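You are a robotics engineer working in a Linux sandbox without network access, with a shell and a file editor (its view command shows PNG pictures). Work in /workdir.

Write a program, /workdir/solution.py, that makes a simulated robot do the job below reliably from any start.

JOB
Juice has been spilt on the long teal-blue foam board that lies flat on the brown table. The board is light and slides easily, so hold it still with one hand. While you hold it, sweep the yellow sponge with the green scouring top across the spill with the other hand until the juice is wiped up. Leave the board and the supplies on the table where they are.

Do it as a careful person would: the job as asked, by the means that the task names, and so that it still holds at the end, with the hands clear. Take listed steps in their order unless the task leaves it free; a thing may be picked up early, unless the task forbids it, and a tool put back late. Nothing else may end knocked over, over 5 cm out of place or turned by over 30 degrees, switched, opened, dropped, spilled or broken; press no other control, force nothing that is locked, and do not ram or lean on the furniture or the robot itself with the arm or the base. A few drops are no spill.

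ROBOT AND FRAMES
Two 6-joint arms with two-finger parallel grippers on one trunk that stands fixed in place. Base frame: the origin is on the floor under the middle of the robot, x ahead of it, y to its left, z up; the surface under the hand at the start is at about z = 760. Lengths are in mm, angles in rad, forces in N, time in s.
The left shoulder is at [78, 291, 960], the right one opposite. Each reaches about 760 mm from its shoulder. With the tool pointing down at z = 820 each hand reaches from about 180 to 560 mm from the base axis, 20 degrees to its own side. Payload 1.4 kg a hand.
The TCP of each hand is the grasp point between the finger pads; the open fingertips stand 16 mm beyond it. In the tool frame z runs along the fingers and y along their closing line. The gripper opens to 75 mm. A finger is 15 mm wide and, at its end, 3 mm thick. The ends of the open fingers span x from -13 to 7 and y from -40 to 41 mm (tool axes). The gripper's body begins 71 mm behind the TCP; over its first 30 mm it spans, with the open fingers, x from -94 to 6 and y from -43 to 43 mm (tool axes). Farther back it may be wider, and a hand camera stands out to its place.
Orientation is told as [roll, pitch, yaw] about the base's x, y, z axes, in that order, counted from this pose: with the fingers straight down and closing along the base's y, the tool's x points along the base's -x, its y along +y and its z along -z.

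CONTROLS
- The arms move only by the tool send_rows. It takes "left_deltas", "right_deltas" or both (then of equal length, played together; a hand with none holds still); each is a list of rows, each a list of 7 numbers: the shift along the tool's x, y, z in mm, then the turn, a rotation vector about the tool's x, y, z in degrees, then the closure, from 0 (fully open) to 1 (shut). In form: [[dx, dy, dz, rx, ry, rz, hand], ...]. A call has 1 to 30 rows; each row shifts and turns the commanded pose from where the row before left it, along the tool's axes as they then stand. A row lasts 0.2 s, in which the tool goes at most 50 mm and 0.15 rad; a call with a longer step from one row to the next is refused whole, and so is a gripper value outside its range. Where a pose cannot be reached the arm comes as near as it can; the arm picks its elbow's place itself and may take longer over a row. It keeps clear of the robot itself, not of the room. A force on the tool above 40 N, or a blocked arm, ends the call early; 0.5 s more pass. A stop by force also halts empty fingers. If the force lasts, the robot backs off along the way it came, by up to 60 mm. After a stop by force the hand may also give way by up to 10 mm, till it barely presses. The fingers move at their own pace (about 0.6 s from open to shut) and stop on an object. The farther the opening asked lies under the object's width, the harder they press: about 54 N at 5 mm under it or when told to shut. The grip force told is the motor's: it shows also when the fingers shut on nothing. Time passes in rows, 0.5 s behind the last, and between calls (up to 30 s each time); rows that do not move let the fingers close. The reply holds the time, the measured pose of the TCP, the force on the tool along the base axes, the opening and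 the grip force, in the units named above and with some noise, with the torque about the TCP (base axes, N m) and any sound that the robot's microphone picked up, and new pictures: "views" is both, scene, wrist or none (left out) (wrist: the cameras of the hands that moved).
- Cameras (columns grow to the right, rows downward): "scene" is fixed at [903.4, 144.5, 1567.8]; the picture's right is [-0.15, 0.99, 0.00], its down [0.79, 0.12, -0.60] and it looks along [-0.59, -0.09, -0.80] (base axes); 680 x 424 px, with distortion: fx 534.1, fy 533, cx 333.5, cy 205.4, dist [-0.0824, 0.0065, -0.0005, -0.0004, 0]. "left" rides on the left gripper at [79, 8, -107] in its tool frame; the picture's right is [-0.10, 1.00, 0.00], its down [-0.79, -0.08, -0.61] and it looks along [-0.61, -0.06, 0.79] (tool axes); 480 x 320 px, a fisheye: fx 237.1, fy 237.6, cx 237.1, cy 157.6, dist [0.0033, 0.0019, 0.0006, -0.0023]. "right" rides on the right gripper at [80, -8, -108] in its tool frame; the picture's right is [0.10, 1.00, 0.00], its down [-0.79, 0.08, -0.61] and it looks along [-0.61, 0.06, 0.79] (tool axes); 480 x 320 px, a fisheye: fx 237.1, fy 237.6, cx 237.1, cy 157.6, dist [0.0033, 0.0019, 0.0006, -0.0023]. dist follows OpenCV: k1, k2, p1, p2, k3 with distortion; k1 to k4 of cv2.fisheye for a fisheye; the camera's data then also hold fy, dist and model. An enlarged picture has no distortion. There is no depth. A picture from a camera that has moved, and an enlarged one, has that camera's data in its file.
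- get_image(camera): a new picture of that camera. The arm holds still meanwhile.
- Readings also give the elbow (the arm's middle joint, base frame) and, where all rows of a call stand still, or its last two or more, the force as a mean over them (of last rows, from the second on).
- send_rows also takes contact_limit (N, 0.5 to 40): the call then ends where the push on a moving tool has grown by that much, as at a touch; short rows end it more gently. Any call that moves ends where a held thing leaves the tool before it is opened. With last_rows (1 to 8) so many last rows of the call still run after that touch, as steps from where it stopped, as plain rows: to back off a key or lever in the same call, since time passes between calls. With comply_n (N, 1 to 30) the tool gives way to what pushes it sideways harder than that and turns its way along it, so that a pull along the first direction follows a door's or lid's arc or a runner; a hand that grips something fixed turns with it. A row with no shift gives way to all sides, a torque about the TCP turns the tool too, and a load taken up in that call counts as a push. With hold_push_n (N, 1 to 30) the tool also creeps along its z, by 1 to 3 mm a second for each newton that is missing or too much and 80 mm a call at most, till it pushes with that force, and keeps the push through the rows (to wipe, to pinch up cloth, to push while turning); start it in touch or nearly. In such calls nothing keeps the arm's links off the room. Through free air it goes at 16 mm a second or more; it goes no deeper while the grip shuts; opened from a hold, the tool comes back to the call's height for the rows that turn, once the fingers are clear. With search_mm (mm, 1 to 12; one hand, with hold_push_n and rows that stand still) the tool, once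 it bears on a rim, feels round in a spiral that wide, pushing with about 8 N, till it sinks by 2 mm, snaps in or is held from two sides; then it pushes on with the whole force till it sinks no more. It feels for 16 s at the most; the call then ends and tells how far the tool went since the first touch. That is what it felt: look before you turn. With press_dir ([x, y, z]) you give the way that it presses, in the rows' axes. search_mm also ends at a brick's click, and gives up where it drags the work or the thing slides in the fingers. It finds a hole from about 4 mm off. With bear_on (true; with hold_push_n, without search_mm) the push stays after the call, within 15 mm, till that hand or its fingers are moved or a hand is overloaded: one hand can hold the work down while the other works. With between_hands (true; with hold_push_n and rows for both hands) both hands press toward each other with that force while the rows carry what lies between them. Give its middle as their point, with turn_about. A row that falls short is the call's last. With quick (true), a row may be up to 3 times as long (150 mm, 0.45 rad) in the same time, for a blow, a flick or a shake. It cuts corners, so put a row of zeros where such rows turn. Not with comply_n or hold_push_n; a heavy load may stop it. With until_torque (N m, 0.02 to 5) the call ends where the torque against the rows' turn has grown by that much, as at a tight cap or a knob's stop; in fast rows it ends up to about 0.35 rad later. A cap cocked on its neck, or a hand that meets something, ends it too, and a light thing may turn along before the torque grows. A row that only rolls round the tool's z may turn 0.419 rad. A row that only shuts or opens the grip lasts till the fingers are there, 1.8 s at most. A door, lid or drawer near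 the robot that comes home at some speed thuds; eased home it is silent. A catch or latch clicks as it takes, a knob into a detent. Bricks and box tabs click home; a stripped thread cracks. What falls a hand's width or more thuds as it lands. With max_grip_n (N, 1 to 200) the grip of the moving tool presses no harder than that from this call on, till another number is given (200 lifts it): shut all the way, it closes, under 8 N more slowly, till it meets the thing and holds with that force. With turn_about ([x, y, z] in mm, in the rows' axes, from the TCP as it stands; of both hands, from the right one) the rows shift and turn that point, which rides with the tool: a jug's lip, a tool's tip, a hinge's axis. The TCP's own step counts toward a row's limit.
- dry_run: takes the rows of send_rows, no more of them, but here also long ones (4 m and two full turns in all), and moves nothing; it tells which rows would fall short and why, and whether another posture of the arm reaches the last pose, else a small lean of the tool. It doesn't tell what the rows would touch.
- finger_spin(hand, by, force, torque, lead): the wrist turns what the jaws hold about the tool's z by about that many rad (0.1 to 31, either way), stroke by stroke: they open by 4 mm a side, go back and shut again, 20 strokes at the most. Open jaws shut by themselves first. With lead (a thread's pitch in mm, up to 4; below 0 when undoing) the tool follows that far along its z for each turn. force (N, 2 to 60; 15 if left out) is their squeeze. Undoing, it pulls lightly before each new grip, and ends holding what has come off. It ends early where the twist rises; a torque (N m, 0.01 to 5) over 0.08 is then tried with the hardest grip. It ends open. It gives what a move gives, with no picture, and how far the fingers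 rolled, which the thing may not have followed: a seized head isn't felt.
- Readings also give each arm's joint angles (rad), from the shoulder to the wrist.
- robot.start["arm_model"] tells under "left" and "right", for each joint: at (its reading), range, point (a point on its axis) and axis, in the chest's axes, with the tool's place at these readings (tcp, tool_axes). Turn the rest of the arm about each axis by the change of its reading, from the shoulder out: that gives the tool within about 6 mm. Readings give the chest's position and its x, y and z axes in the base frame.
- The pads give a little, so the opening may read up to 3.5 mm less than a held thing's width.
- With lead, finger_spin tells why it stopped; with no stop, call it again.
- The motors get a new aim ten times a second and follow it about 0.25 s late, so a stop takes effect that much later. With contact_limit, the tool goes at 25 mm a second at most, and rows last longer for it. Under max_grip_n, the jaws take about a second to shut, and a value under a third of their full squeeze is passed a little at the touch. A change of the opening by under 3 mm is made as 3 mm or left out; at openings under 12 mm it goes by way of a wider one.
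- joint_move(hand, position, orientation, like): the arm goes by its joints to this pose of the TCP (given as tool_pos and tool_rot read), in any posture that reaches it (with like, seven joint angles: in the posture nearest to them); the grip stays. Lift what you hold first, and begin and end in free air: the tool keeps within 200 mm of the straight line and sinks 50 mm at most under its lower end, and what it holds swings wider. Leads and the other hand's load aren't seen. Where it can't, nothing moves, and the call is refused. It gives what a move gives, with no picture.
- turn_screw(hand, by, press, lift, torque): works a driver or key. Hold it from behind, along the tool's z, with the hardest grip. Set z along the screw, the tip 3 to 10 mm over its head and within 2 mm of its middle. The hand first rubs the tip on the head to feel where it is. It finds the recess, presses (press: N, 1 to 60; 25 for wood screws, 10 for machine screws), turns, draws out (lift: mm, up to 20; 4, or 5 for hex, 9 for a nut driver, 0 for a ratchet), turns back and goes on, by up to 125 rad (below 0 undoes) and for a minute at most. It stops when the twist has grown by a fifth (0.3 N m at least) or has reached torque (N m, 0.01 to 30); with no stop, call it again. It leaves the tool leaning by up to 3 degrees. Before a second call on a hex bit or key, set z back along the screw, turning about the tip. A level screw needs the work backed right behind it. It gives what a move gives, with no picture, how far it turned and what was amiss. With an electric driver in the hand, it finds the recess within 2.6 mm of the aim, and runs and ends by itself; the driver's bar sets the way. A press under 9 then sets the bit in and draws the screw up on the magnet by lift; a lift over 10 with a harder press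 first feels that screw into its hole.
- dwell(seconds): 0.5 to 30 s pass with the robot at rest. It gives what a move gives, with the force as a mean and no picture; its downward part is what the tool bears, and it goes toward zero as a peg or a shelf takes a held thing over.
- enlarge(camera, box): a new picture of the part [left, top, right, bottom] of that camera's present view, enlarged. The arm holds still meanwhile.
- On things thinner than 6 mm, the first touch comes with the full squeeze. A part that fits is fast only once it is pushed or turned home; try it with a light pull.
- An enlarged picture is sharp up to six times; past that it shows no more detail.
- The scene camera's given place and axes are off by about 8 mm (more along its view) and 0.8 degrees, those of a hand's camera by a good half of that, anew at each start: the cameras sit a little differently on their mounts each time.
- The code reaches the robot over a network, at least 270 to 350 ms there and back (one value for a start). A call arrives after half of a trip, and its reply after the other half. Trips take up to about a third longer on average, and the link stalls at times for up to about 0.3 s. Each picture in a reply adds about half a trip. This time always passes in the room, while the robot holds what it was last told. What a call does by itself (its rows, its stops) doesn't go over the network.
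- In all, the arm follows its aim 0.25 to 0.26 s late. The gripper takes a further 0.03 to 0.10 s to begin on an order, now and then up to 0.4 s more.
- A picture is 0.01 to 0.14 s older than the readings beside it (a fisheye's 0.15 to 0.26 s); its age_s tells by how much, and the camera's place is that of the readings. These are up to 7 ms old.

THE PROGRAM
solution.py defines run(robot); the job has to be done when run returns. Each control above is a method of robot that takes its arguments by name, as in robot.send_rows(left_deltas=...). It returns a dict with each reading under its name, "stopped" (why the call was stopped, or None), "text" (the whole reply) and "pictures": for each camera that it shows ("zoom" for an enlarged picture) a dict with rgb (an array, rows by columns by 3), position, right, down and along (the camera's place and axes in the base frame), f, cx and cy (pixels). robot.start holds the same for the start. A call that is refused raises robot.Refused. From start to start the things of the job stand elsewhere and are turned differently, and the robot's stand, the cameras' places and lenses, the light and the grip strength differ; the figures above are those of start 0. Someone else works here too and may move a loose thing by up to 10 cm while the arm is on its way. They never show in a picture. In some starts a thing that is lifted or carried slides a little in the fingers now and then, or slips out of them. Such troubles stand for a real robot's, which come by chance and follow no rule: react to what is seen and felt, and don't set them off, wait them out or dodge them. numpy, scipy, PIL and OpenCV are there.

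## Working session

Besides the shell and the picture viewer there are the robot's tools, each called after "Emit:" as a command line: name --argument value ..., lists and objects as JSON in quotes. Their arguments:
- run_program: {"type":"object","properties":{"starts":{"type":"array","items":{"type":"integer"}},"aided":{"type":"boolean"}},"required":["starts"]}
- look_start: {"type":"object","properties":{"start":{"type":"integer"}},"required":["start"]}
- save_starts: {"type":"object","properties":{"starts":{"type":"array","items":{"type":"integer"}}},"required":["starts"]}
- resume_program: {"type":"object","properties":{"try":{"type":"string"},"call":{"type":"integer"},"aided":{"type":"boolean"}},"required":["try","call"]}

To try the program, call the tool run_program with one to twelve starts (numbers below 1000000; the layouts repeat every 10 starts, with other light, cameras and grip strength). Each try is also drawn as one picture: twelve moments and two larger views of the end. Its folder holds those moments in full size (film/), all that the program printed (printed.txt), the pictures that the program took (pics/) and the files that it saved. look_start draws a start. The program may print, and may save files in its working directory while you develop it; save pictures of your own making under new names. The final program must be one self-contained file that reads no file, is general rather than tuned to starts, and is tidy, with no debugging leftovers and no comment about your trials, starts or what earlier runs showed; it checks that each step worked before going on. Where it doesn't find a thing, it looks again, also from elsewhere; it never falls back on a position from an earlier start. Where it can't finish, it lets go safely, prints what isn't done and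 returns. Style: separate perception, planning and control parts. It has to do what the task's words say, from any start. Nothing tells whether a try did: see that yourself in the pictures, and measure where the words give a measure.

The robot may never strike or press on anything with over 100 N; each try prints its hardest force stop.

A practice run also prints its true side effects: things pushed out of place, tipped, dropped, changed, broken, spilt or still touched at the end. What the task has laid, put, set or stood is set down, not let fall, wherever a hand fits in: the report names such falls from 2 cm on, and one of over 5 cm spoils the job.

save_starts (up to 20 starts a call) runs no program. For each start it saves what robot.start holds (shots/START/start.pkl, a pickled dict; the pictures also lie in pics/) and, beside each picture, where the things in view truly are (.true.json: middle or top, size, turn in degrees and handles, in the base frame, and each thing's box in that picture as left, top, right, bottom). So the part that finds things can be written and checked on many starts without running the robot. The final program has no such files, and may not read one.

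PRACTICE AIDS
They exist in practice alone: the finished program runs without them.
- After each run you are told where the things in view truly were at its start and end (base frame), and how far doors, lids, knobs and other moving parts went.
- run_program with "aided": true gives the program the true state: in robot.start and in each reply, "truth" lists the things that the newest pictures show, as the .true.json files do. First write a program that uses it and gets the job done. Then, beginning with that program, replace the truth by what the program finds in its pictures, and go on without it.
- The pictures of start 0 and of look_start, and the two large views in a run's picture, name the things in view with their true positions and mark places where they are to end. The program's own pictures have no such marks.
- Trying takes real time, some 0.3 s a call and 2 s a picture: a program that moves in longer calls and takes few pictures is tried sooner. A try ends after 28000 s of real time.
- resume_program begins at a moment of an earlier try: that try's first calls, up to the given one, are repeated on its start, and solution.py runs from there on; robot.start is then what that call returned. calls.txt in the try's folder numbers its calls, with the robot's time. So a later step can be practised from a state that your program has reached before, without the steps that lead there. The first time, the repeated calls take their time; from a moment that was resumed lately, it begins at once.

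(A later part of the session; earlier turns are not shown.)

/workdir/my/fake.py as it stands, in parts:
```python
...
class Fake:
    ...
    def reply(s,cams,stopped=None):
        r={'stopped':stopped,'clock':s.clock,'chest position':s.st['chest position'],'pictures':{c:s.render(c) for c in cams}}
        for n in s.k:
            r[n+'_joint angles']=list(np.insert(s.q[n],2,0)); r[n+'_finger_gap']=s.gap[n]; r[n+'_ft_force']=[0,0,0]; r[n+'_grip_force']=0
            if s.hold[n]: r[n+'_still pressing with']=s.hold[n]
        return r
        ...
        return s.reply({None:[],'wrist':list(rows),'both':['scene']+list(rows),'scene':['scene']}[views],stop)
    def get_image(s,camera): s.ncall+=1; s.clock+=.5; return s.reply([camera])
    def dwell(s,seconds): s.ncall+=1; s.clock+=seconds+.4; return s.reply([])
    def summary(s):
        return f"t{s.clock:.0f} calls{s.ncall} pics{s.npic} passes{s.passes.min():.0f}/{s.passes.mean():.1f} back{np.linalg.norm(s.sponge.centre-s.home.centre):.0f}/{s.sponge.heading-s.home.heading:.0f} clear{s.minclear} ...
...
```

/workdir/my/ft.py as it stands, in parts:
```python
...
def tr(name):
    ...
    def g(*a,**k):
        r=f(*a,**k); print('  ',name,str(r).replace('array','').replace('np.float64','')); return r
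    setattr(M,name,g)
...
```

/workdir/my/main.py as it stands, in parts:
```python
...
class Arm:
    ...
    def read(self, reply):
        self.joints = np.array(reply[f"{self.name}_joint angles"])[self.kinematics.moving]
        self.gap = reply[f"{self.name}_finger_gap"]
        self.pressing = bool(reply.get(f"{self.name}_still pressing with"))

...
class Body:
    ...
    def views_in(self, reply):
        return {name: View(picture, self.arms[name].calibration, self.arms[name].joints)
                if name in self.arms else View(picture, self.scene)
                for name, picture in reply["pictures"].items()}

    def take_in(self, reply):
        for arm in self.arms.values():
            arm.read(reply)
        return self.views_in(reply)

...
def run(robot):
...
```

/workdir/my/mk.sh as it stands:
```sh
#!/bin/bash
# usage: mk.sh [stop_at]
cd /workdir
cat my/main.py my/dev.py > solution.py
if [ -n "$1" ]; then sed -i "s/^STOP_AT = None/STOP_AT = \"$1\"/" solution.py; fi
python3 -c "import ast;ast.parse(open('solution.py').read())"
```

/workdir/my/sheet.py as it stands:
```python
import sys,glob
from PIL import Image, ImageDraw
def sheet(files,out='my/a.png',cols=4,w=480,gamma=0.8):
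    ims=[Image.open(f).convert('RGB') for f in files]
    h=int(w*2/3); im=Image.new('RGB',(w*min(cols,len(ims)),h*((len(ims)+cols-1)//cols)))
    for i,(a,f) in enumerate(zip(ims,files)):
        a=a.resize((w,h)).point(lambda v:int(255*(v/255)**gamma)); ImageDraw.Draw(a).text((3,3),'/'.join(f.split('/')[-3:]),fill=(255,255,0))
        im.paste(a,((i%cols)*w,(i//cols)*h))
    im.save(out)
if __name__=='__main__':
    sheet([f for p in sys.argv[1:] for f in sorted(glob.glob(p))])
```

Emit:
run_program --starts '[0]' --aided true

```text
start 0: the program ran to its end; ended at 10 s after 4 calls; force stops 0; side effects: teal foam board is still touched; picture: runs/006_start0/film.png
truly, at the start (base frame, mm): teal foam board middle [371.0, 86.0, 762.0], turned 83.0 degrees; sponge middle [607.0, -74.0, 776.0]; dish soap bottle middle [615.0, 35.0, 889.0], turned 68.0 degrees; dish soap bottle middle [625.0, 255.0, 889.0], turned 62.0 degrees; dish soap bottle middle [650.0, 155.0, 889.0], turned 70.0 degrees; masking tape roll middle [530.0, -475.0, 1039.0], turned 90.0 degrees; tall brown box middle [540.0, -470.0, 887.0], turned 80.0 degrees; paper plate pack middle [350.0, -545.0, 895.0], turned 90.0 degrees; chalk box middle [618.0, 459.0, 950.0], turned 70.0 degrees
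truly, at the end (base frame, mm): teal foam board middle [371.0, 86.0, 762.0], turned 83.0 degrees; sponge middle [607.0, -74.0, 776.0]; dish soap bottle middle [625.0, 255.0, 889.0], turned 62.0 degrees; dish soap bottle middle [650.0, 155.0, 889.0], turned 70.0 degrees; dish soap bottle middle [615.0, 35.0, 889.0], turned 68.0 degrees; dish soap bottle middle [695.0, 325.0, 889.0], turned 65.0 degrees; chalk box middle [618.0, 459.0, 950.0], turned 70.0 degrees; tissue case middle [635.0, 505.0, 842.0], turned 70.0 degrees; chalk box middle [625.0, 485.0, 999.0], turned 74.0 degrees; tall brown box middle [540.0, -470.0, 887.0], turned 80.0 degrees; crayon multipack middle [760.0, -5.0, 817.0], turned 84.0 degrees; pencil box middle [732.0, -242.0, 830.0], turned 87.0 degrees
Traceback (most recent call last):
  File "solution.py", line 1034, in run
    job.do()
    ~~~~~~^^
  File "solution.py", line 729, in do
    self.hold_board()
    ~~~~~~~~~~~~~~~^^
  File "solution.py", line 851, in hold_board
    self.check_board()
    ~~~~~~~~~~~~~~~~^^
  File "solution.py", line 792, in check_board
    view = self.body.picture(self.wiper.name)
  File "solution.py", line 673, in picture
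    return self.take_in(self.robot.get_image(camera=camera))[camera]
           ~~~~~~~~~~~~^^^^^^^^^^^^^^^^^^^^^^^^^^^^^^^^^^^^^
  File "solution.py", line 669, in take_in
    arm.read(reply)
    ~~~~~~~~^^^^^^^
  File "solution.py", line 605, in read
    self.joints = np.array(reply[f"{self.name}_joint angles"])[self.kinematics.moving]
                           ~~~~~^^^^^^^^^^^^^^^^^^^^^^^^^^^^^
KeyError: 'left_joint angles'
```

```bash
cd /workdir; for d in $(ls -d runs/* | tail -1); do echo $d; cat $d/trace.txt | sed 's/np.float64//g' | cut -c1-260; python3 my/sheet.py "$d/pics/*right.png" "$d/pics/*zoom*.png"; ls $d/pics; done
```

```text
runs/006_start0
      fingertip_shift (0.0s) -> None
      fingertip_shift (0.0s) -> None
      find_board (0.3s) -> Patch(centre=([381.8,  87.3]), heading=(83.27024616045037), size=([599.9, 220. ]))
      find_sponge (0.0s) -> (Patch(centre=([617.6, -73.5]), heading=(9.043568703735616), size=([90., 60.])), np.True_)
      find_sponge (0.1s) -> (Patch(centre=([618.8, -73.7]), heading=(8.775432663577504), size=([90., 60.])), np.True_)
      find_sponge (0.0s) -> (None, False)
      find_spill (0.0s) -> Patch(centre=([422.4, -20.2]), heading=(83.27024616045037), size=([44., 50.]))
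  1    3.3 survey                       l n11 goal[396.4 211.5 871.    0.    0.    0. ] meas[397.9 212.5 871.1  -0.1   0.    0.1] F[-1.8  0.1  0.1] gap 75.0 gf 0.1 hold None 
  1    3.3 survey                       r n11 goal[331.4 -90.5 905.   37.7   0.    0. ] meas[330.2 -91.4 904.2  37.6  -0.4  -0.1] F[ 0.2 -0.5  1.9] gap 75.0 gf 0.1 hold None 
      fingertip_shift (0.0s) -> -0.207701323147641
      fingertip_shift (0.0s) -> -0.6879020270231442
      find_board (0.3s) -> Patch(centre=([380.9,  87.3]), heading=(83.28178554971059), size=([599.9, 220.3]))
      find_spill (0.0s) -> Patch(centre=([421.9, -19.1]), heading=(83.28178554971059), size=([46., 54.]))
  2    6.6 hold_board                   l n 9 goal[395.8 213.5 777.    0.    0.    0. ] meas[393.6 213.4 788.9   0.3  -0.3   0.2] F[-2.2  1.2  8.6] gap 75.0 gf 0.1 hold None 
  3    9.0 hold_board                   l n 8 goal[395.8 213.5 777.    0.    0.    0. ] meas[393.8 212.8 788.2   0.2  -0.3  -0.2] F[-1.6  2.4 15.1] gap 74.8 gf 0.2 hold 15 
000_left.json
000_left.png
000_right.json
000_right.png
000_scene.json
000_scene.png
001_left.json
001_left.png
001_right.json
001_right.png
001_scene.json
001_scene.png
005_right.json
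005_right.png
```

```bash
cd /workdir; python3 - <<'E'
s=open('/workdir/my/main.py').read()
s=s.replace("return self.take_in(self.robot.get_image(camera=camera))[camera]","return self.views_in(self.robot.get_image(camera=camera))[camera]")
open('/workdir/my/main.py','w').write(s)
s=open('/workdir/my/fake.py').read()
s=s.replace("s.clock+=.5; return s.reply([camera])","s.clock+=.5; return {'pictures':s.reply([camera])['pictures']}\n    def enlarge(s,camera,box): return {}")
open('/workdir/my/fake.py','w').write(s)
import pickle
L=pickle.load(open('runs/006_start0/log.pkl','rb')); print(L[-1][2].keys())
E
my/mk.sh; mkdir -p /tmp/t && cp solution.py /tmp/t/sol.py && cd /tmp/t && python3 - <<'E'
import sys,os; sys.path.insert(0,'/workdir/my')
import sol
os.chdir('/workdir')
import fake
r=fake.Fake(0,0); os.chdir('/tmp/t'); sol.run(r); print(r.summary())
E
```

```text
dict_keys(['stopped', 'text', 'taken', 'truth', 'pictures'])
The juice is wiped up and the sponge is back in its place.
t58 calls17 pics12 passes3/5.8 back0/-0 clear(6, 'obst0 ball10 right call14') arms64 ['grip [-0. -1.] -1 z26', 'release -3']
```

Emit:
run_program --starts '[0,1,3,5,6,9]' --aided true

```text
start 0: the program ran to its end; ended at 75 s after 25 calls; force stops 0; side effects: sponge tipped; picture: runs/007_start0/film.png
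truly, at the start (base frame, mm): teal foam board middle [371.0, 86.0, 762.0], turned 83.0 degrees; sponge middle [607.0, -74.0, 776.0]; dish soap bottle middle [615.0, 35.0, 889.0], turned 68.0 degrees; dish soap bottle middle [625.0, 255.0, 889.0], turned 62.0 degrees; dish soap bottle middle [650.0, 155.0, 889.0], turned 70.0 degrees; masking tape roll middle [530.0, -475.0, 1039.0], turned 90.0 degrees; tall brown box middle [540.0, -470.0, 887.0], turned 80.0 degrees; paper plate pack middle [350.0, -545.0, 895.0], turned 90.0 degrees; chalk box middle [618.0, 459.0, 950.0], turned 70.0 degrees
truly, at the end (base frame, mm): teal foam board middle [372.0, 85.0, 762.0], turned 83.0 degrees; sponge middle [618.0, -75.0, 793.0]; dish soap bottle middle [625.0, 255.0, 889.0], turned 62.0 degrees; dish soap bottle middle [650.0, 155.0, 889.0], turned 70.0 degrees; dish soap bottle middle [630.0, 29.0, 889.0], turned 88.0 degrees; dish soap bottle middle [695.0, 325.0, 889.0], turned 65.0 degrees; chalk box middle [618.0, 459.0, 950.0], turned 70.0 degrees; chalk box middle [625.0, 485.0, 999.0], turned 74.0 degrees; tissue case middle [635.0, 505.0, 842.0], turned 70.0 degrees; crayon multipack middle [760.0, -5.0, 817.0], turned 84.0 degrees; staple box middle [625.0, 490.0, 1045.0], turned 74.0 degrees; pencil box middle [732.0, -242.0, 830.0], turned 87.0 degrees; chalk box middle [652.0, 551.0, 950.0], turned 70.0 degrees
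Trying again: the sponge does not lie in its place
Not done: the sponge was not found.

start 1: the program ran to its end; ended at 67 s after 19 calls; force stops 0; side effects: none; picture: runs/007_start1/film.png
truly, at the start (base frame, mm): teal foam board middle [320.0, 150.0, 762.0], turned 90.0 degrees; sponge middle [509.0, -257.0, 776.0]; dish soap bottle middle [565.0, 85.0, 889.0], turned 68.0 degrees; dish soap bottle middle [600.0, 205.0, 889.0], turned 70.0 degrees; masking tape roll middle [480.0, -425.0, 1039.0], turned 90.0 degrees; paper plate pack middle [300.0, -495.0, 895.0], turned 90.0 degrees; tall brown box middle [490.0, -420.0, 887.0], turned 80.0 degrees; dish soap bottle middle [575.0, 305.0, 889.0], turned 62.0 degrees; crayon multipack middle [710.0, 45.0, 817.0], turned 84.0 degrees; pencil box middle [682.0, -192.0, 830.0], turned 87.0 degrees; dish soap bottle middle [645.0, 375.0, 889.0], turned 65.0 degrees
truly, at the end (base frame, mm): teal foam board middle [320.0, 151.0, 762.0], turned 90.0 degrees; sponge middle [506.0, -264.0, 776.0]; dish soap bottle middle [575.0, 305.0, 889.0], turned 62.0 degrees; dish soap bottle middle [600.0, 205.0, 889.0], turned 70.0 degrees; dish soap bottle middle [565.0, 85.0, 889.0], turned 68.0 degrees; dish soap bottle middle [645.0, 375.0, 889.0], turned 65.0 degrees; chalk box middle [568.0, 509.0, 950.0], turned 70.0 degrees; chalk box middle [575.0, 535.0, 999.0], turned 74.0 degrees; tissue case middle [585.0, 555.0, 842.0], turned 70.0 degrees; staple box middle [575.0, 540.0, 1045.0], turned 74.0 degrees; pencil box middle [682.0, -192.0, 830.0], turned 87.0 degrees; tall brown box middle [490.0, -420.0, 887.0], turned 80.0 degrees; chalk box middle [602.0, 601.0, 950.0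], turned 70.0 degrees; crayon multipack middle [710.0, 45.0, 817.0], turned 84.0 degrees; masking tape roll middle [480.0, -425.0, 1039.0], turned 90.0 degrees
truly, parts that move: lavender stick box right flap turns from -88 (shut) to 60 (open) degrees: 12 at the start, 12 to 12 on the way, 12 at the end
The juice is wiped up and the sponge is back in its place.

start 3: the program ran to its end; ended at 70 s after 19 calls; force stops 0; side effects: none; picture: runs/007_start3/film.png
truly, at the start (base frame, mm): teal foam board middle [370.0, 150.0, 762.0], turned 90.0 degrees; sponge middle [523.0, -231.0, 776.0]; dish soap bottle middle [615.0, 85.0, 889.0], turned 68.0 degrees; masking tape roll middle [530.0, -425.0, 1039.0], turned 90.0 degrees; dish soap bottle middle [650.0, 205.0, 889.0], turned 70.0 degrees; paper plate pack middle [350.0, -495.0, 895.0], turned 90.0 degrees; dish soap bottle middle [625.0, 305.0, 889.0], turned 62.0 degrees; tall brown box middle [540.0, -420.0, 887.0], turned 80.0 degrees
truly, at the end (base frame, mm): teal foam board middle [371.0, 152.0, 762.0], turned 90.0 degrees; sponge middle [525.0, -228.0, 776.0]; dish soap bottle middle [625.0, 305.0, 889.0], turned 62.0 degrees; dish soap bottle middle [615.0, 85.0, 889.0], turned 68.0 degrees; dish soap bottle middle [650.0, 205.0, 889.0], turned 70.0 degrees; chalk box middle [618.0, 509.0, 950.0], turned 70.0 degrees; dish soap bottle middle [695.0, 375.0, 889.0], turned 65.0 degrees; chalk box middle [625.0, 535.0, 999.0], turned 74.0 degrees; tissue case middle [635.0, 555.0, 842.0], turned 70.0 degrees; staple box middle [625.0, 540.0, 1045.0], turned 74.0 degrees; pencil box middle [732.0, -192.0, 830.0], turned 87.0 degrees; crayon multipack middle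 [760.0, 45.0, 817.0], turned 84.0 degrees; chalk box middle [652.0, 601.0, 950.0], turned 70.0 degrees; tall brown box middle [540.0, -420.0, 887.0], turned 80.0 degrees
The juice is wiped up and the sponge is back in its place.

start 5: the program ran to its end; ended at 169 s after 45 calls; force stops 0; side effects: sponge tipped; tall brown box is still touched; picture: runs/007_start5/film.png
truly, at the start (base frame, mm): teal foam board middle [370.0, 100.0, 762.0], turned 90.0 degrees; sponge middle [572.0, -150.0, 776.0]; dish soap bottle middle [625.0, 255.0, 889.0], turned 62.0 degrees; dish soap bottle middle [615.0, 35.0, 889.0], turned 68.0 degrees; dish soap bottle middle [650.0, 155.0, 889.0], turned 70.0 degrees; tall brown box middle [540.0, -470.0, 887.0], turned 80.0 degrees; masking tape roll middle [530.0, -475.0, 1039.0], turned 90.0 degrees; paper plate pack middle [350.0, -545.0, 895.0], turned 90.0 degrees; dish soap bottle middle [695.0, 325.0, 889.0], turned 65.0 degrees; chalk box middle [618.0, 459.0, 950.0], turned 70.0 degrees; pencil box middle [732.0, -242.0, 830.0], turned 87.0 degrees; chalk box middle [625.0, 485.0, 999.0], turned 74.0 degrees; staple box middle [625.0, 490.0, 1045.0], turned 74.0 degrees
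truly, at the end (base frame, mm): teal foam board middle [372.0, 100.0, 762.0], turned 90.0 degrees; sponge middle [577.0, -150.0, 793.0]; pencil box middle [732.0, -242.0, 830.0], turned 87.0 degrees; tall brown box middle [540.0, -471.0, 887.0], turned 80.0 degrees; dish soap bottle middle [625.0, 255.0, 889.0], turned 62.0 degrees; pencil box middle [811.0, -246.0, 830.0], turned 87.0 degrees; masking tape roll middle [530.0, -477.0, 1039.0], turned 90.0 degrees; dish soap bottle middle [615.0, 35.0, 889.0], turned 68.0 degrees; white card divider middle [800.0, -349.0, 842.0], turned 87.0 degrees; dish soap bottle middle [650.0, 155.0, 889.0], turned 70.0 degrees; crayon multipack middle [760.0, -5.0, 817.0], turned 84.0 degrees; dish soap bottle middle [695.0, 325.0, 889.0], turned 65.0 degrees; chalk box middle [618.0, 459.0, 950.0], turned 70.0 degrees; pencil box middle [890.0, -250.0, 830.0], turned 87.0 degrees; paper plate pack middle [350.0, -545.0, 895.0], turned 90.0 degrees; chalk box middle [625.0, 485.0, 999.0], turned 74.0 degrees
Trying again: the sponge does not lie in its place
Trying again: the sponge does not lie in its place
Trying again: the sponge is no longer where it was seen
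Trying again: the sponge is no longer where it was seen
Trying again: the sponge is no longer where it was seen
Trying again: the sponge is no longer where it was seen
Trying again: the sponge is no longer where it was seen
Trying again: the sponge is no longer where it was seen
Not done: the sponge is not back in its place.

start 6: the program ran to its end; ended at 111 s after 40 calls; force stops 0; side effects: sponge tipped; picture: runs/007_start6/film.png
truly, at the start (base frame, mm): teal foam board middle [311.0, 216.0, 762.0], turned 89.0 degrees; sponge middle [487.0, -205.0, 776.0]; dish soap bottle middle [565.0, 135.0, 889.0], turned 68.0 degrees; dish soap bottle middle [600.0, 255.0, 889.0], turned 70.0 degrees; dish soap bottle middle [575.0, 355.0, 889.0], turned 62.0 degrees; tall brown box middle [490.0, -370.0, 887.0], turned 80.0 degrees; masking tape roll middle [480.0, -375.0, 1039.0], turned 90.0 degrees; crayon multipack middle [710.0, 95.0, 817.0], turned 84.0 degrees; paper plate pack middle [300.0, -445.0, 895.0], turned 90.0 degrees; pencil box middle [682.0, -142.0, 830.0], turned 87.0 degrees; dish soap bottle middle [645.0, 425.0, 889.0], turned 65.0 degrees
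truly, at the end (base frame, mm): teal foam board middle [311.0, 218.0, 762.0], turned 89.0 degrees; sponge middle [502.0, -232.0, 793.0]; masking tape roll middle [480.0, -376.0, 1039.0], turned 90.0 degrees; dish soap bottle middle [575.0, 355.0, 889.0], turned 62.0 degrees; tall brown box middle [490.0, -371.0, 887.0], turned 80.0 degrees; paper plate pack middle [300.0, -445.0, 895.0], turned 90.0 degrees; dish soap bottle middle [600.0, 255.0, 889.0], turned 70.0 degrees; chalk box middle [568.0, 559.0, 950.0], turned 70.0 degrees; dish soap bottle middle [565.0, 135.0, 889.0], turned 68.0 degrees; dish soap bottle middle [645.0, 425.0, 889.0], turned 65.0 degrees; chalk box middle [575.0, 585.0, 999.0], turned 74.0 degrees; tissue case middle [585.0, 605.0, 842.0], turned 70.0 degrees; staple box middle [575.0, 590.0, 1045.0], turned 74.0 degrees; lavender stick box right flap middle [582.0, -490.0, 1037.0], turned to 12.0 degrees (shut -88.0, open 60.0); chalk box middle [602.0, 651.0, 950.0], turned 70.0 degrees; pencil box middle [718.0, -143.0, 830.0], turned 88.0 degrees
truly, parts that move: lavender stick box right flap turns from -88 (shut) to 60 (open) degrees: 12 at the start, 12 to 12 on the way, 12 at the end
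Trying again: the sponge does not lie in its place
Trying again: the sponge is no longer where it was seen
Trying again: the sponge does not lie in its place
Not done: the sponge was not found.

start 9: the program ran to its end; ended at 66 s after 19 calls; force stops 0; side effects: none; picture: runs/007_start9/film.png
truly, at the start (base frame, mm): teal foam board middle [420.0, 100.0, 762.0], turned 90.0 degrees; sponge middle [650.0, -76.0, 776.0]; dish soap bottle middle [665.0, 35.0, 889.0], turned 68.0 degrees; tall brown box middle [590.0, -470.0, 887.0], turned 80.0 degrees; paper plate pack middle [400.0, -545.0, 895.0], turned 90.0 degrees; masking tape roll middle [580.0, -475.0, 1039.0], turned 90.0 degrees; pencil box middle [782.0, -242.0, 830.0], turned 87.0 degrees
truly, at the end (base frame, mm): teal foam board middle [422.0, 100.0, 762.0], turned 90.0 degrees; sponge middle [653.0, -76.0, 776.0]; dish soap bottle middle [675.0, 255.0, 889.0], turned 62.0 degrees; dish soap bottle middle [700.0, 155.0, 889.0], turned 70.0 degrees; dish soap bottle middle [665.0, 35.0, 889.0], turned 68.0 degrees; dish soap bottle middle [745.0, 325.0, 889.0], turned 65.0 degrees; chalk box middle [668.0, 459.0, 950.0], turned 70.0 degrees; tissue case middle [685.0, 505.0, 842.0], turned 70.0 degrees; chalk box middle [675.0, 485.0, 999.0], turned 74.0 degrees; staple box middle [675.0, 490.0, 1045.0], turned 74.0 degrees; chalk box middle [702.0, 551.0, 950.0], turned 70.0 degrees; crayon multipack middle [810.0, -5.0, 817.0], turned 84.0 degrees; pencil box middle [782.0, -242.0, 830.0], turned 87.0 degrees
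The juice is wiped up and the sponge is back in its place.
```

```bash
cd /workdir; ls -l --time-style=full-iso runs/007*/film.png; cat runs/007_start0/trace.txt | sed 's/np.float64//g' | cut -c1-260
```

```text
-rw-r--r-- 1 agent agent 1675499 1970-01-01 00:00:00.000000000 +0000 runs/007_start0/film.png
-rw-r--r-- 1 agent agent 1514128 1970-01-01 00:00:00.000000000 +0000 runs/007_start1/film.png
-rw-r--r-- 1 agent agent 1581544 1970-01-01 00:00:00.000000000 +0000 runs/007_start3/film.png
-rw-r--r-- 1 agent agent 1757765 1970-01-01 00:00:00.000000000 +0000 runs/007_start5/film.png
-rw-r--r-- 1 agent agent 1689920 1970-01-01 00:00:00.000000000 +0000 runs/007_start6/film.png
-rw-r--r-- 1 agent agent 1524654 1970-01-01 00:00:00.000000000 +0000 runs/007_start9/film.png
      fingertip_shift (0.0s) -> None
      fingertip_shift (0.0s) -> None
      find_board (0.3s) -> Patch(centre=([381.8,  87.3]), heading=(83.27024616045037), size=([599.9, 220. ]))
      find_sponge (0.0s) -> (Patch(centre=([617.6, -73.5]), heading=(9.043568703735616), size=([90., 60.])), np.True_)
      find_sponge (0.1s) -> (Patch(centre=([618.8, -73.7]), heading=(8.775432663577504), size=([90., 60.])), np.True_)
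      find_sponge (0.0s) -> (None, False)
      find_spill (0.0s) -> Patch(centre=([422.4, -20.2]), heading=(83.27024616045037), size=([44., 50.]))
  1    3.4 survey                       l n11 goal[396.4 211.5 871.    0.    0.    0. ] meas[396.9 212.9 871.4   0.3  -0.3   0.1] F[-4.3  0.6 -0.3] gap 75.0 gf 0.1 hold None 
  1    3.4 survey                       r n11 goal[331.4 -90.5 905.   37.7   0.    0. ] meas[330.4 -92.  903.2  37.8  -0.4  -0.1] F[-1.  -1.3  1.1] gap 75.0 gf 0.1 hold None 
      fingertip_shift (0.0s) -> -0.27300921566190517
      fingertip_shift (0.0s) -> -0.7014527696456136
      find_board (0.3s) -> Patch(centre=([381.1,  88. ]), heading=(83.27456804213001), size=([599.9, 220.2]))
      find_spill (0.0s) -> Patch(centre=([422. , -18.5]), heading=(83.27456804213001), size=([46., 54.]))
  2    6.8 hold_board                   l n 9 goal[396.  214.2 777.    0.    0.    0. ] meas[395.5 212.4 788.8  -0.5  -0.2  -0.3] F[-1.8  0.6  9.4] gap 75.0 gf 0.1 hold None 
  3    9.2 hold_board                   l n 8 goal[396.  214.2 777.    0.    0.    0. ] meas[395.3 212.1 788.1  -0.5  -0.3  -0.4] F[-2.   1.2 15.7] gap 75.0 gf 0.2 hold 15 
      find_spill (0.0s) -> Patch(centre=([421. , -18.4]), heading=(83.27456804213001), size=([46., 56.]))
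  5   12.4 take_sponge/look_for_sponge  r n10 goal[ 452.9  -82.8 1015.     3.2   25.     0. ] meas[ 452.5  -81.4 1016.7    3.3   25.     0.3] F[-5.3 -2.3 -3.3] gap 75.0 gf 0.1 hold 15 
      fingertip_shift (0.0s) -> -0.27300921566190517
      fingertip_shift (0.0s) -> -0.7014527696456136
      fingertip_shift (0.0s) -> None
      find_board (0.6s) -> Patch(centre=([368.4,  85.3]), heading=(82.22508448135008), size=([600.9, 222. ]))
      find_sponge (0.1s) -> (Patch(centre=([598.3, -77.8]), heading=(7.099401910306099), size=([90., 60.])), np.True_)
      plan_trip (0.2s) -> Plan(take=([598.3, -77.8, 785.6,   7.1,  42. ,  10. ]), wipe_heading=(-4.168268144512737), leave=([598.3, -77.8, 785.6,   7.1,  42. ,  10. ]))
      gateway (0.0s) -> [ 552.9 -232.6  886.8    7.1   42.    10. ]
  6   17.6 take_sponge                  r n17 goal[552.9 -92.6 836.8   7.1  42.   10. ] meas[553.2 -93.7 836.    7.1  42.1   9.8] F[-4.4 -2.9  0.9] gap 75.0 gf 0.0 hold 15 
      find_sponge (0.1s) -> (Patch(centre=([625.6, -69.4]), heading=(8.85985144559011), size=([90., 60.])), np.True_)
  7   19.5 take_sponge                  r n 4 goal[580.7 -85.5 836.8   8.9  42.   10. ] meas[581.9 -86.2 837.2   8.9  42.4  10.2] F[-4.8 -0.4  0.3] gap 75.0 gf 0.0 hold 15 
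      find_sponge (0.1s) -> (Patch(centre=([615. , -73.8]), heading=(8.682156969452052), size=([90., 60.])), np.True_)
  8   22.5 take_sponge/close_on         r n10 goal[615.  -73.8 771.1   8.7  42.   10. ] meas[621.7 -70.4 785.4   9.4  43.8  10.8] F[1.1 0.5 4.8] gap 75.0 gf 0.1 hold 15 
  9   23.9 take_sponge/close_on         r n 3 goal[615.  -73.8 787.9   8.7  42.   10. ] meas[618.  -72.2 787.6   9.2  42.5  10.5] F[ 1.   1.  -2.8] gap 75.0 gf 0.1 hold 15 
 10   28.9 take_sponge/close_on         r n 3 goal[615.  -73.8 787.9   8.7  42.   10. ] meas[618.3 -74.8 790.5   8.9  42.3   9.9] F[ 3.6  1.2 -0.5] gap 25.5 gf 9.5 hold 15 
      gateway (0.0s) -> [ 578.8 -209.   809.9    8.7   42.    10. ]
 11   32.9 wipe                         r n16 goal[421.3 -89.  809.9  -4.2  42.    0. ] meas[422.5 -90.4 807.9  -4.1  41.9   0.2] F[ 4.4  2.4 -3.6] gap 25.5 gf 8.9 hold 15 
 12   39.8 wipe                         r n30 goal[424.7 -64.3 770.9  -4.2  42.    0. ] meas[426.8 -23.2 786.6  -6.7  46.1  -3.2] F[-2.3 -8.   6.6] gap 25.5 gf 8.6 hold 15 
 13   46.4 wipe                         r n29 goal[424.7 -64.3 770.9  -4.2  42.    0. ] meas[441.2 -45.7 790.9  -3.8  45.8   5.3] F[2.  5.7 1.3] gap 25.5 gf 8.6 hold 15 
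      gateway (0.0s) -> [516.   25.2 809.9   8.7  42.   10. ]
 14   51.2 return_sponge                r n20 goal[615.  -73.8 782.9   8.7  42.   10. ] meas[618.1 -76.  787.9   8.6  42.5  10.2] F[1.  0.1 2.9] gap 25.5 gf 8.4 hold 15 
 15   54.8 return_sponge                r n12 goal[570.1 -89.8 839.2   8.7  42.   10. ] meas[571.1 -91.1 837.7   8.9  42.2  10.3] F[ 4.6  1.8 -0.5] gap 74.5 gf 0.0 hold 15 
      find_sponge (0.1s) -> (Patch(centre=([619.6, -73. ]), heading=(26.003614910784833), size=([90., 60.])), np.False_)
      gateway (0.0s) -> [501.1  30.2 887.7   8.9  42.2  10.3]
 16   58.5 recover                      r n13 goal[501.1  30.2 887.7   8.9  42.2  10.3] meas[502.3  28.9 888.6   8.8  42.3  10. ] F[-3.4 -4.1 -1.8] gap 74.5 gf 0.1 hold 15 
 17   60.9 take_sponge/look_for_sponge  r n 8 goal[ 454.8  -82.5 1015.     3.3   25.     0. ] meas[ 456.2  -83.  1020.7    3.    25.6    0.3] F[-5.3 -2.8 -2.4] gap 74.5 gf 0.0 hold 15 
      find_sponge (0.1s) -> (Patch(centre=([617.7, -37.3]), heading=(6.605925164530319), size=([90., 60.])), np.False_)
 18   62.6 take_sponge/look_for_sponge  r n 3 goal[ 454.1  -59.3 1015.     7.6   25.     0. ] meas[ 455.2  -57.7 1014.5    7.1   24.8   -0.2] F[-2.7 -2.5 -1.6] gap 74.5 gf 0.1 hold 15 
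      find_sponge (0.0s) -> (None, False)
 19   64.7 take_sponge/look_for_sponge  r n 6 goal[ 355.2 -111.1 1015.    -3.1   25.     0. ] meas[ 355.6 -109.2 1017.7   -3.4   25.1    0. ] F[3.  2.1 2.2] gap 74.5 gf 0.1 hold 15 
      find_sponge (0.0s) -> (None, False)
 20   66.9 take_sponge/look_for_sponge  r n 6 goal[ 331.5 -188.  1015.   -25.9   25.     0. ] meas[ 330.6 -187.1 1018.7  -25.9   25.3    0.1] F[2.1 2.6 1.5] gap 74.5 gf 0.1 hold 15 
      find_sponge (0.0s) -> (None, False)
 21   69.9 take_sponge/look_for_sponge  r n10 goal[ 270.   -61.3 1015.    21.8   25.     0. ] meas[ 271.1  -59.4 1015.1   21.4   24.8   -0.4] F[-1.2 -2.  -0.9] gap 74.5 gf 0.0 hold 15 
      find_sponge (0.0s) -> (None, False)
 22   72.3 take_sponge/look_for_sponge  r n 7 goal[ 402.7  -19.9 1015.    17.6   25.     0. ] meas[ 405.4  -19.4 1017.7   17.4   25.2   -0.1] F[-5.5 -3.1 -3.2] gap 74.5 gf 0.1 hold 15 
      find_sponge (0.0s) -> (None, False)
 25   75.3 clear_hands/lift_hands       l n 6 goal[390.7 210.5 905.   -1.9  -1.1  -0.8] meas[388.8 210.6 879.7  -1.5  -0.7  -0.7] F[ 2.8  0.3 -2.1] gap 75.0 gf 0.1 hold None 
 25   75.3 clear_hands/lift_hands       r n 6 goal[ 405.4  -19.4 1017.7   17.4   25.2   -0.1] meas[ 405.4  -19.4 1017.7   17.4   25.2   -0.1] F[-4.3 -3.5 -3. ] gap 74.5 gf 0.0 hold None 
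```

View /workdir/runs/007_start0/film.png

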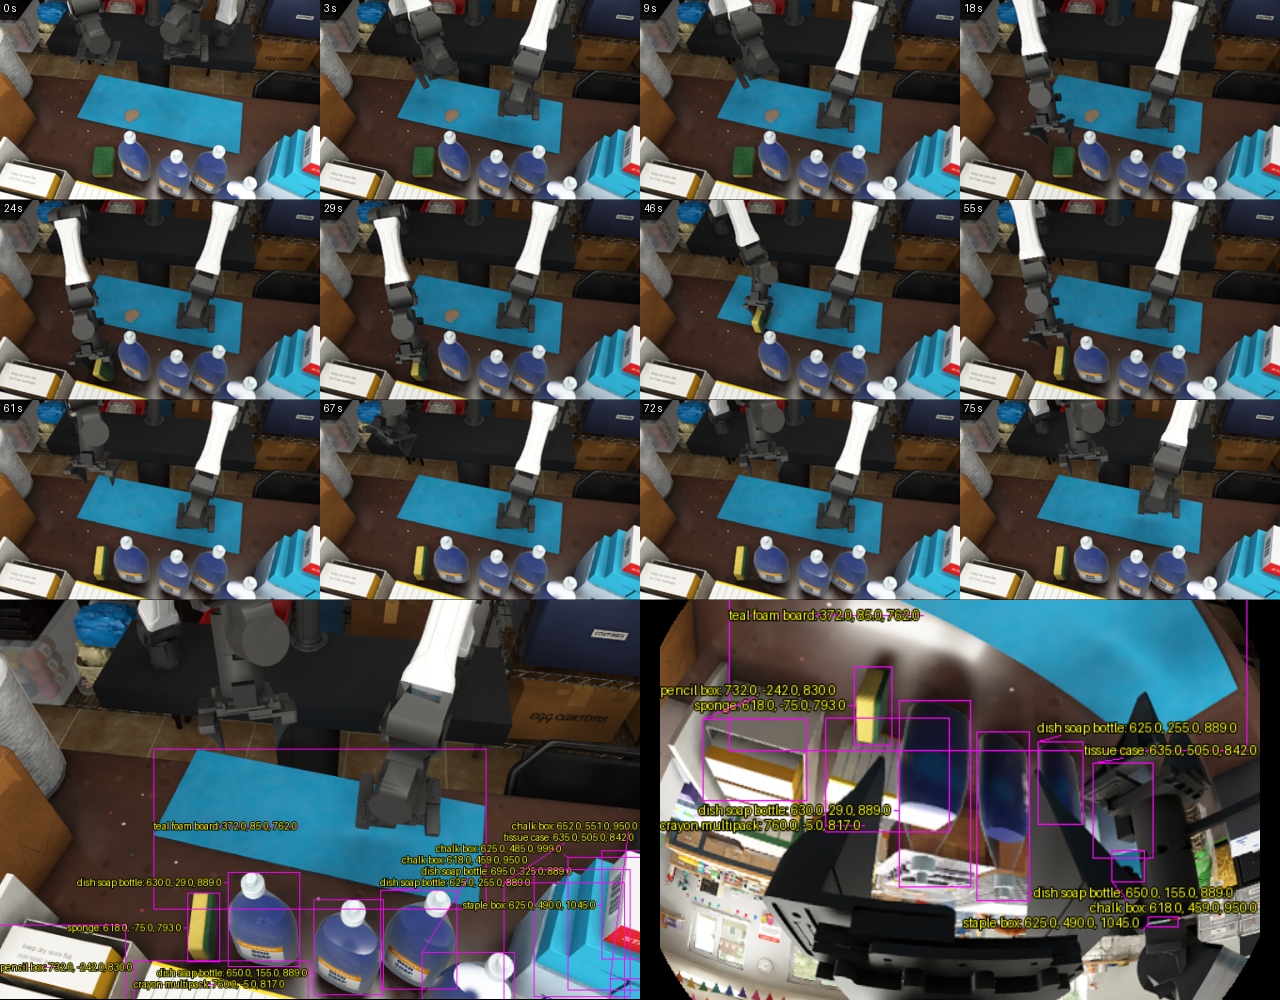

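```bash
cd /workdir; for s in 1 3 9 5 6; do echo == $s; grep -E "close_on|wipe |return|plan_trip" runs/007_start$s/trace.txt | sed 's/np.float64//g' | cut -c1-215 | head -10; done; python3 my/sheet.py 'runs/007_start0/pics/0*[5-9]_right.png' 'runs/007_start0/pics/01[0-2]_right.png' 'runs/007_start0/pics/*zoom.png'; ls runs/007_start0/pics/*.png runs/007_start0/film
```

```text
== 1
      plan_trip (0.1s) -> Plan(take=([ 503.5, -273.1,  786. ,  -18.1,   10. ,  -10. ]), wipe_heading=(33.638261846188335), leave=([ 503.5, -273.1,  786. ,  -18.1,   10. ,  -10. ]))
  7   22.5 take_sponge/close_on         r n10 goal[ 499.5 -269.3  771.5  -17.8   10.   -10. ] meas[ 496.  -269.3  782.9  -18.1    9.7   -9.7] F[-4.1 -0.8  6. ] gap 74.8 gf 0.0 hold 15 
  8   24.1 take_sponge/close_on         r n 3 goal[ 499.5 -269.3  785.4  -17.8   10.   -10. ] meas[ 497.5 -270.   788.1  -18.2    9.8   -9.7] F[ 4.9  2.  -0.6] gap 75.0 gf 0.1 hold 15 
  9   28.6 take_sponge/close_on         r n 3 goal[ 499.5 -269.3  785.4  -17.8   10.   -10. ] meas[ 499.5 -269.8  791.9  -18.1   10.1   -9.6] F[5.3 1.  0.4] gap 35.6 gf 8.4 hold 15 
 10   32.9 wipe                         r n17 goal[381.7 -30.3 807.4  33.6  10.    0. ] meas[381.2 -34.5 805.9  33.1  10.    0. ] F[ 5.6  5.5 -0.3] gap 32.2 gf 8.7 hold 15 
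 11   39.8 wipe                         r n30 goal[381.8  -5.3 768.4  33.6  10.    0. ] meas[384.   39.  792.8  33.1  16.3  -0.1] F[-3.3 -7.2  7.3] gap 32.6 gf 10.5 hold 15 
 12   46.6 wipe                         r n30 goal[381.8  -5.3 768.4  33.6  10.    0. ] meas[389.   51.9 793.8  33.1  12.2  -1. ] F[3.3 4.5 7.1] gap 32.8 gf 10.7 hold 15 
 13   48.5 wipe                         r n 5 goal[381.8  -5.3 768.4  33.6  10.    0. ] meas[392.1  24.5 793.4  34.5  16.7   4.2] F[3.1 8.1 4. ] gap 32.6 gf 9.9 hold 15 
 14   54.1 return_sponge                r n23 goal[ 499.5 -269.3  780.4  -17.8   10.   -10. ] meas[ 497.4 -271.1  789.2  -18.1   10.    -9.6] F[4.  1.2 4.4] gap 32.4 gf 10.0 hold 15 
 15   58.0 return_sponge                r n12 goal[ 491.6 -254.2  853.3  -17.8   10.   -10. ] meas[ 491.1 -257.   851.6  -17.9    9.8   -9.7] F[ 0.3 -0.9 -2.5] gap 75.0 gf 0.1 hold 15 
== 3
      plan_trip (0.3s) -> Plan(take=([ 518.6, -236.1,  786.4,  -55.6,   30. ,    0. ]), wipe_heading=(42.60420444408366), leave=([ 518.6, -236.1,  786.4,  -55.6,   30. ,    0. ]))
  7   21.7 take_sponge/close_on         r n11 goal[ 511.9 -230.4  765.4  -55.6   30.     0. ] meas[ 514.8 -233.2  776.2  -55.7   30.6    0.3] F[-4.4 -0.7  6.2] gap 75.0 gf 0.1 hold 15 
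  8   23.2 take_sponge/close_on         r n 3 goal[ 511.9 -230.4  785.2  -55.6   30.     0. ] meas[ 514.7 -234.   787.2  -55.7   30.5    0. ] F[-0.3  1.3 -2.7] gap 75.0 gf 0.1 hold 15 
  9   27.9 take_sponge/close_on         r n 3 goal[ 511.9 -230.4  785.2  -55.6   30.     0. ] meas[ 519.2 -232.6  793.1  -55.7   30.7    0.7] F[1.3 0.8 0.3] gap 31.7 gf 8.0 hold 15 
 10   33.4 wipe                         r n23 goal[435.3 -14.5 807.2  42.6  30.    0. ] meas[439.4 -16.6 807.7  42.3  30.2  -0.7] F[ 6.6  4.9 -2.5] gap 28.5 gf 8.3 hold 15 
 11   40.3 wipe                         r n30 goal[435.   10.5 768.2  42.6  30.    0. ] meas[442.4  46.2 795.9  41.   35.5  -2.6] F[-2.1 -7.1  5.1] gap 28.9 gf 10.0 hold 15 
 12   47.3 wipe                         r n30 goal[435.   10.5 768.2  42.6  30.    0. ] meas[456.7  83.  796.6  42.4  36.3  -0.1] F[1.7 1.6 4.3] gap 28.7 gf 9.4 hold 15 
 13   49.1 wipe                         r n 5 goal[435.   10.5 768.2  42.6  30.    0. ] meas[455.   37.8 798.3  43.6  38.    1.4] F[2.7 5.1 1.3] gap 28.7 gf 9.3 hold 15 
 14   55.9 return_sponge                r n29 goal[ 511.9 -230.4  780.2  -55.6   30.     0. ] meas[ 518.7 -232.3  792.2  -55.9   30.7    1.2] F[-0.9  0.1  4.1] gap 28.7 gf 9.5 hold 15 
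 15   59.5 return_sponge                r n12 goal[ 492.1 -201.5  845.8  -55.6   30.     0. ] meas[ 494.3 -202.9  849.   -55.8   30.2    0.2] F[ 1.5 -0.4 -2.2] gap 74.9 gf 0.1 hold 15 
== 9
      plan_trip (0.2s) -> Plan(take=([647.8, -90.2, 786.2,   1.8,  34. ,   5. ]), wipe_heading=(8.171717784027642), leave=([647.8, -90.2, 786.2,   1.8,  34. ,   5. ]))
  7   21.3 take_sponge/close_on         r n11 goal[657.2 -83.  768.5   1.3  34.    5. ] meas[658.  -82.4 782.    1.4  34.8   5.1] F[0.5 0.4 4.9] gap 75.0 gf 0.0 hold 15 
  8   22.8 take_sponge/close_on         r n 3 goal[657.2 -83.  787.7   1.3  34.    5. ] meas[658.  -83.6 797.2   1.3  35.    5.2] F[-2.  -0.5  1.1] gap 75.0 gf 0.0 hold 15 
  9   27.7 take_sponge/close_on         r n 3 goal[657.2 -83.  787.7   1.3  34.    5. ] meas[658.3 -84.8 792.4   1.7  35.    5.2] F[ 0.4  1.5 -0.1] gap 34.5 gf 8.6 hold 15 
 10   31.9 wipe                         r n17 goal[488.6 -76.3 809.7   8.2  34.    0. ] meas[487.9 -78.7 808.2   7.9  33.7  -0.6] F[-5.8 -3.2  1.1] gap 33.3 gf 8.0 hold 15 
 11   38.9 wipe                         r n30 goal[489.  -51.3 770.7   8.2  34.    0. ] meas[487.9 -23.  789.8   6.3  38.1  -0.7] F[-2.8 -6.5  5.2] gap 33.3 gf 9.9 hold 15 
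 12   45.8 wipe                         r n30 goal[489.  -51.3 770.7   8.2  34.    0. ] meas[504.9  19.  791.7   8.2  38.7   2.7] F[4.3 5.2 1.9] gap 33.3 gf 9.5 hold 15 
 13   47.8 wipe                         r n 5 goal[489.  -51.3 770.7   8.2  34.    0. ] meas[503.  -30.1 791.6   9.3  38.4   3.8] F[3.1 5.1 2.7] gap 33.3 gf 9.4 hold 15 
 14   53.3 return_sponge                r n23 goal[657.2 -83.  782.7   1.3  34.    5. ] meas[660.9 -83.3 791.    1.6  35.7   5.1] F[-5.1 -1.9  2.8] gap 33.3 gf 8.6 hold 15 
 15   56.8 return_sponge                r n12 goal[618.1 -88.9 845.5   1.3  34.    5. ] meas[617.  -89.6 841.1   1.3  33.2   4.6] F[13.2  4.6 -0.9] gap 75.0 gf 0.0 hold 15 
== 5
      plan_trip (0.3s) -> Plan(take=([ 563.7, -160.1,  785.9,   83.6,   38. ,    0. ]), wipe_heading=(11.969559341056112), leave=([ 563.7, -160.1,  785.9,   83.6,   38. ,    0. ]))
  7   23.0 take_sponge/close_on         r n11 goal[ 566.1 -154.1  764.9   84.3   38.     0. ] meas[ 563.2 -153.5  775.1   84.2   38.     0.5] F[-3.9 -1.7  6.3] gap 74.7 gf 0.0 hold 15 
  8   24.6 take_sponge/close_on         r n 3 goal[ 566.1 -154.1  784.1   84.3   38.     0. ] meas[ 563.4 -153.6  782.7   84.2   37.9    0.7] F[-1.9 -0.8 -2.4] gap 75.0 gf 0.1 hold 15 
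  9   29.4 take_sponge/close_on         r n 3 goal[ 566.1 -154.1  784.1   84.3   38.     0. ] meas[ 568.7 -152.   790.7   84.2   38.2   -0.7] F[-1.1 -1.1 -0.1] gap 34.4 gf 9.2 hold 15 
 10   33.3 wipe                         r n21 goal[431.9 -78.6 806.1  12.   38.    0. ] meas[312.  -50.7 805.9  17.3  37.6   0. ] F[ 1.3  1.6 -2.5] gap 34.4 gf 8.4 hold 15 
 11   34.4 wipe                         r n30 goal[432.1 -53.6 767.1  12.   38.    0. ] meas[312.2 -50.9 805.9  17.2  37.7  -0.1] F[ 3.1  0.5 -1.2] gap 34.4 gf 8.4 hold 15 
 12   35.5 wipe                         r n30 goal[432.1 -53.6 767.1  12.   38.    0. ] meas[311.8 -50.4 805.9  17.3  37.7  -0.1] F[ 3.   0.8 -1.2] gap 34.4 gf 9.0 hold 15 
 13   37.5 wipe                         r n 5 goal[432.1 -53.6 767.1  12.   38.    0. ] meas[ 313.9 -108.4  805.3   16.7   37.2   -0.4] F[ 4.3  3.3 -1.7] gap 34.4 gf 8.1 hold 15 
 14   43.4 return_sponge                r n25 goal[ 566.1 -154.1  779.1   84.3   38.     0. ] meas[ 453.9 -196.5  813.7   89.3   37.9    0.7] F[0.3 1.  0.5] gap 34.4 gf 8.3 hold 15 
 15   47.0 return_sponge                r n12 goal[ 561.8 -197.   839.2   84.3   38.     0. ] meas[ 451.2 -225.2  876.8   90.1   40.4    1.9] F[ 1.6  3.6 -3.9] gap 75.0 gf 0.2 hold 15 
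== 6
      plan_trip (0.3s) -> Plan(take=([ 482.2, -211.2,  786.4,  -68.3,   30. ,   -5. ]), wipe_heading=(51.993645532535346), leave=([ 482.2, -211.2,  786.4,  -68.3,   30. ,   -5. ]))
  7   22.1 take_sponge/close_on         r n10 goal[ 486.3 -214.1  768.7  -67.    30.    -5. ] meas[ 488.6 -213.   781.8  -67.1   30.    -4.9] F[-0.3  1.6  8.3] gap 74.6 gf 0.0 hold 15 
  8   23.5 take_sponge/close_on         r n 3 goal[ 486.3 -214.1  787.5  -67.    30.    -5. ] meas[ 488.1 -214.2  785.3  -67.    29.9   -5. ] F[ 0.7  1.6 -1.3] gap 74.9 gf 0.1 hold 15 
  9   28.1 take_sponge/close_on         r n 3 goal[ 486.3 -214.1  787.5  -67.    30.    -5. ] meas[ 492.5 -214.   792.9  -66.9   30.4   -4.1] F[ 5.9  2.8 -1.2] gap 33.5 gf 9.7 hold 15 
 10   30.3 wipe                         r n28 goal[379.   48.9 809.5  52.   30.    0. ] meas[ 564.3 -143.6  807.4  -66.6   30.2   -1.1] F[-0.3 -0.1  1. ] gap 33.3 gf 8.1 hold 15 
 11   32.3 wipe                         r n30 goal[379.8  73.9 770.5  52.   30.    0. ] meas[ 571.4 -143.4  786.3  -66.1   29.8   -0.5] F[-4.7  0.8  7.5] gap 33.8 gf 9.2 hold 15 
 12   33.4 wipe                         r n30 goal[379.8  73.9 770.5  52.   30.    0. ] meas[ 575.2 -143.4  790.6  -66.2   29.6    0.4] F[-4.3  2.3 10.4] gap 33.8 gf 10.3 hold 15 
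 13   35.6 wipe                         r n 7 goal[379.8  73.9 770.5  52.   30.    0. ] meas[ 545.8 -123.5  784.6  -68.8   33.1    5.6] F[8.6 1.  4.8] gap 33.5 gf 9.8 hold 15 
 14   38.0 return_sponge                r n30 goal[ 486.3 -214.1  782.5  -67.    30.    -5. ] meas[ 476.4 -128.2  794.5  -86.6   28.9   -0.8] F[5.8 3.5 0.3] gap 33.5 gf 8.6 hold 15 
 15   39.7 return_sponge                r n 4 goal[ 486.3 -214.1  782.5  -67.    30.    -5. ] meas[ 477.6 -127.2  786.1  -86.8   28.7   -0.7] F[-1.5 -1.8  9.6] gap 33.8 gf 10.3 hold 15 
runs/007_start0/pics/000_left.png
runs/007_start0/pics/000_right.png
runs/007_start0/pics/000_scene.png
runs/007_start0/pics/001_left.png
runs/007_start0/pics/001_right.png
runs/007_start0/pics/001_scene.png
runs/007_start0/pics/005_right.png
runs/007_start0/pics/006_right.png
runs/007_start0/pics/007_right.png
runs/007_start0/pics/009_right.png
runs/007_start0/pics/021_right.png
runs/007_start0/pics/024_right.png
runs/007_start0/pics/026_right.png
runs/007_start0/pics/027_right.png
runs/007_start0/pics/028_right.png
runs/007_start0/pics/030_right.png
runs/007_start0/pics/031_right.png
runs/007_start0/pics/033_zoom.png
runs/007_start0/pics/034_zoom.png

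runs/007_start0/film:
00_0s.png
01_3s.png
02_9s.png
03_18s.png
04_24s.png
05_29s.png
06_46s.png
07_55s.png
08_61s.png
09_67s.png
10_72s.png
11_75s.png
```

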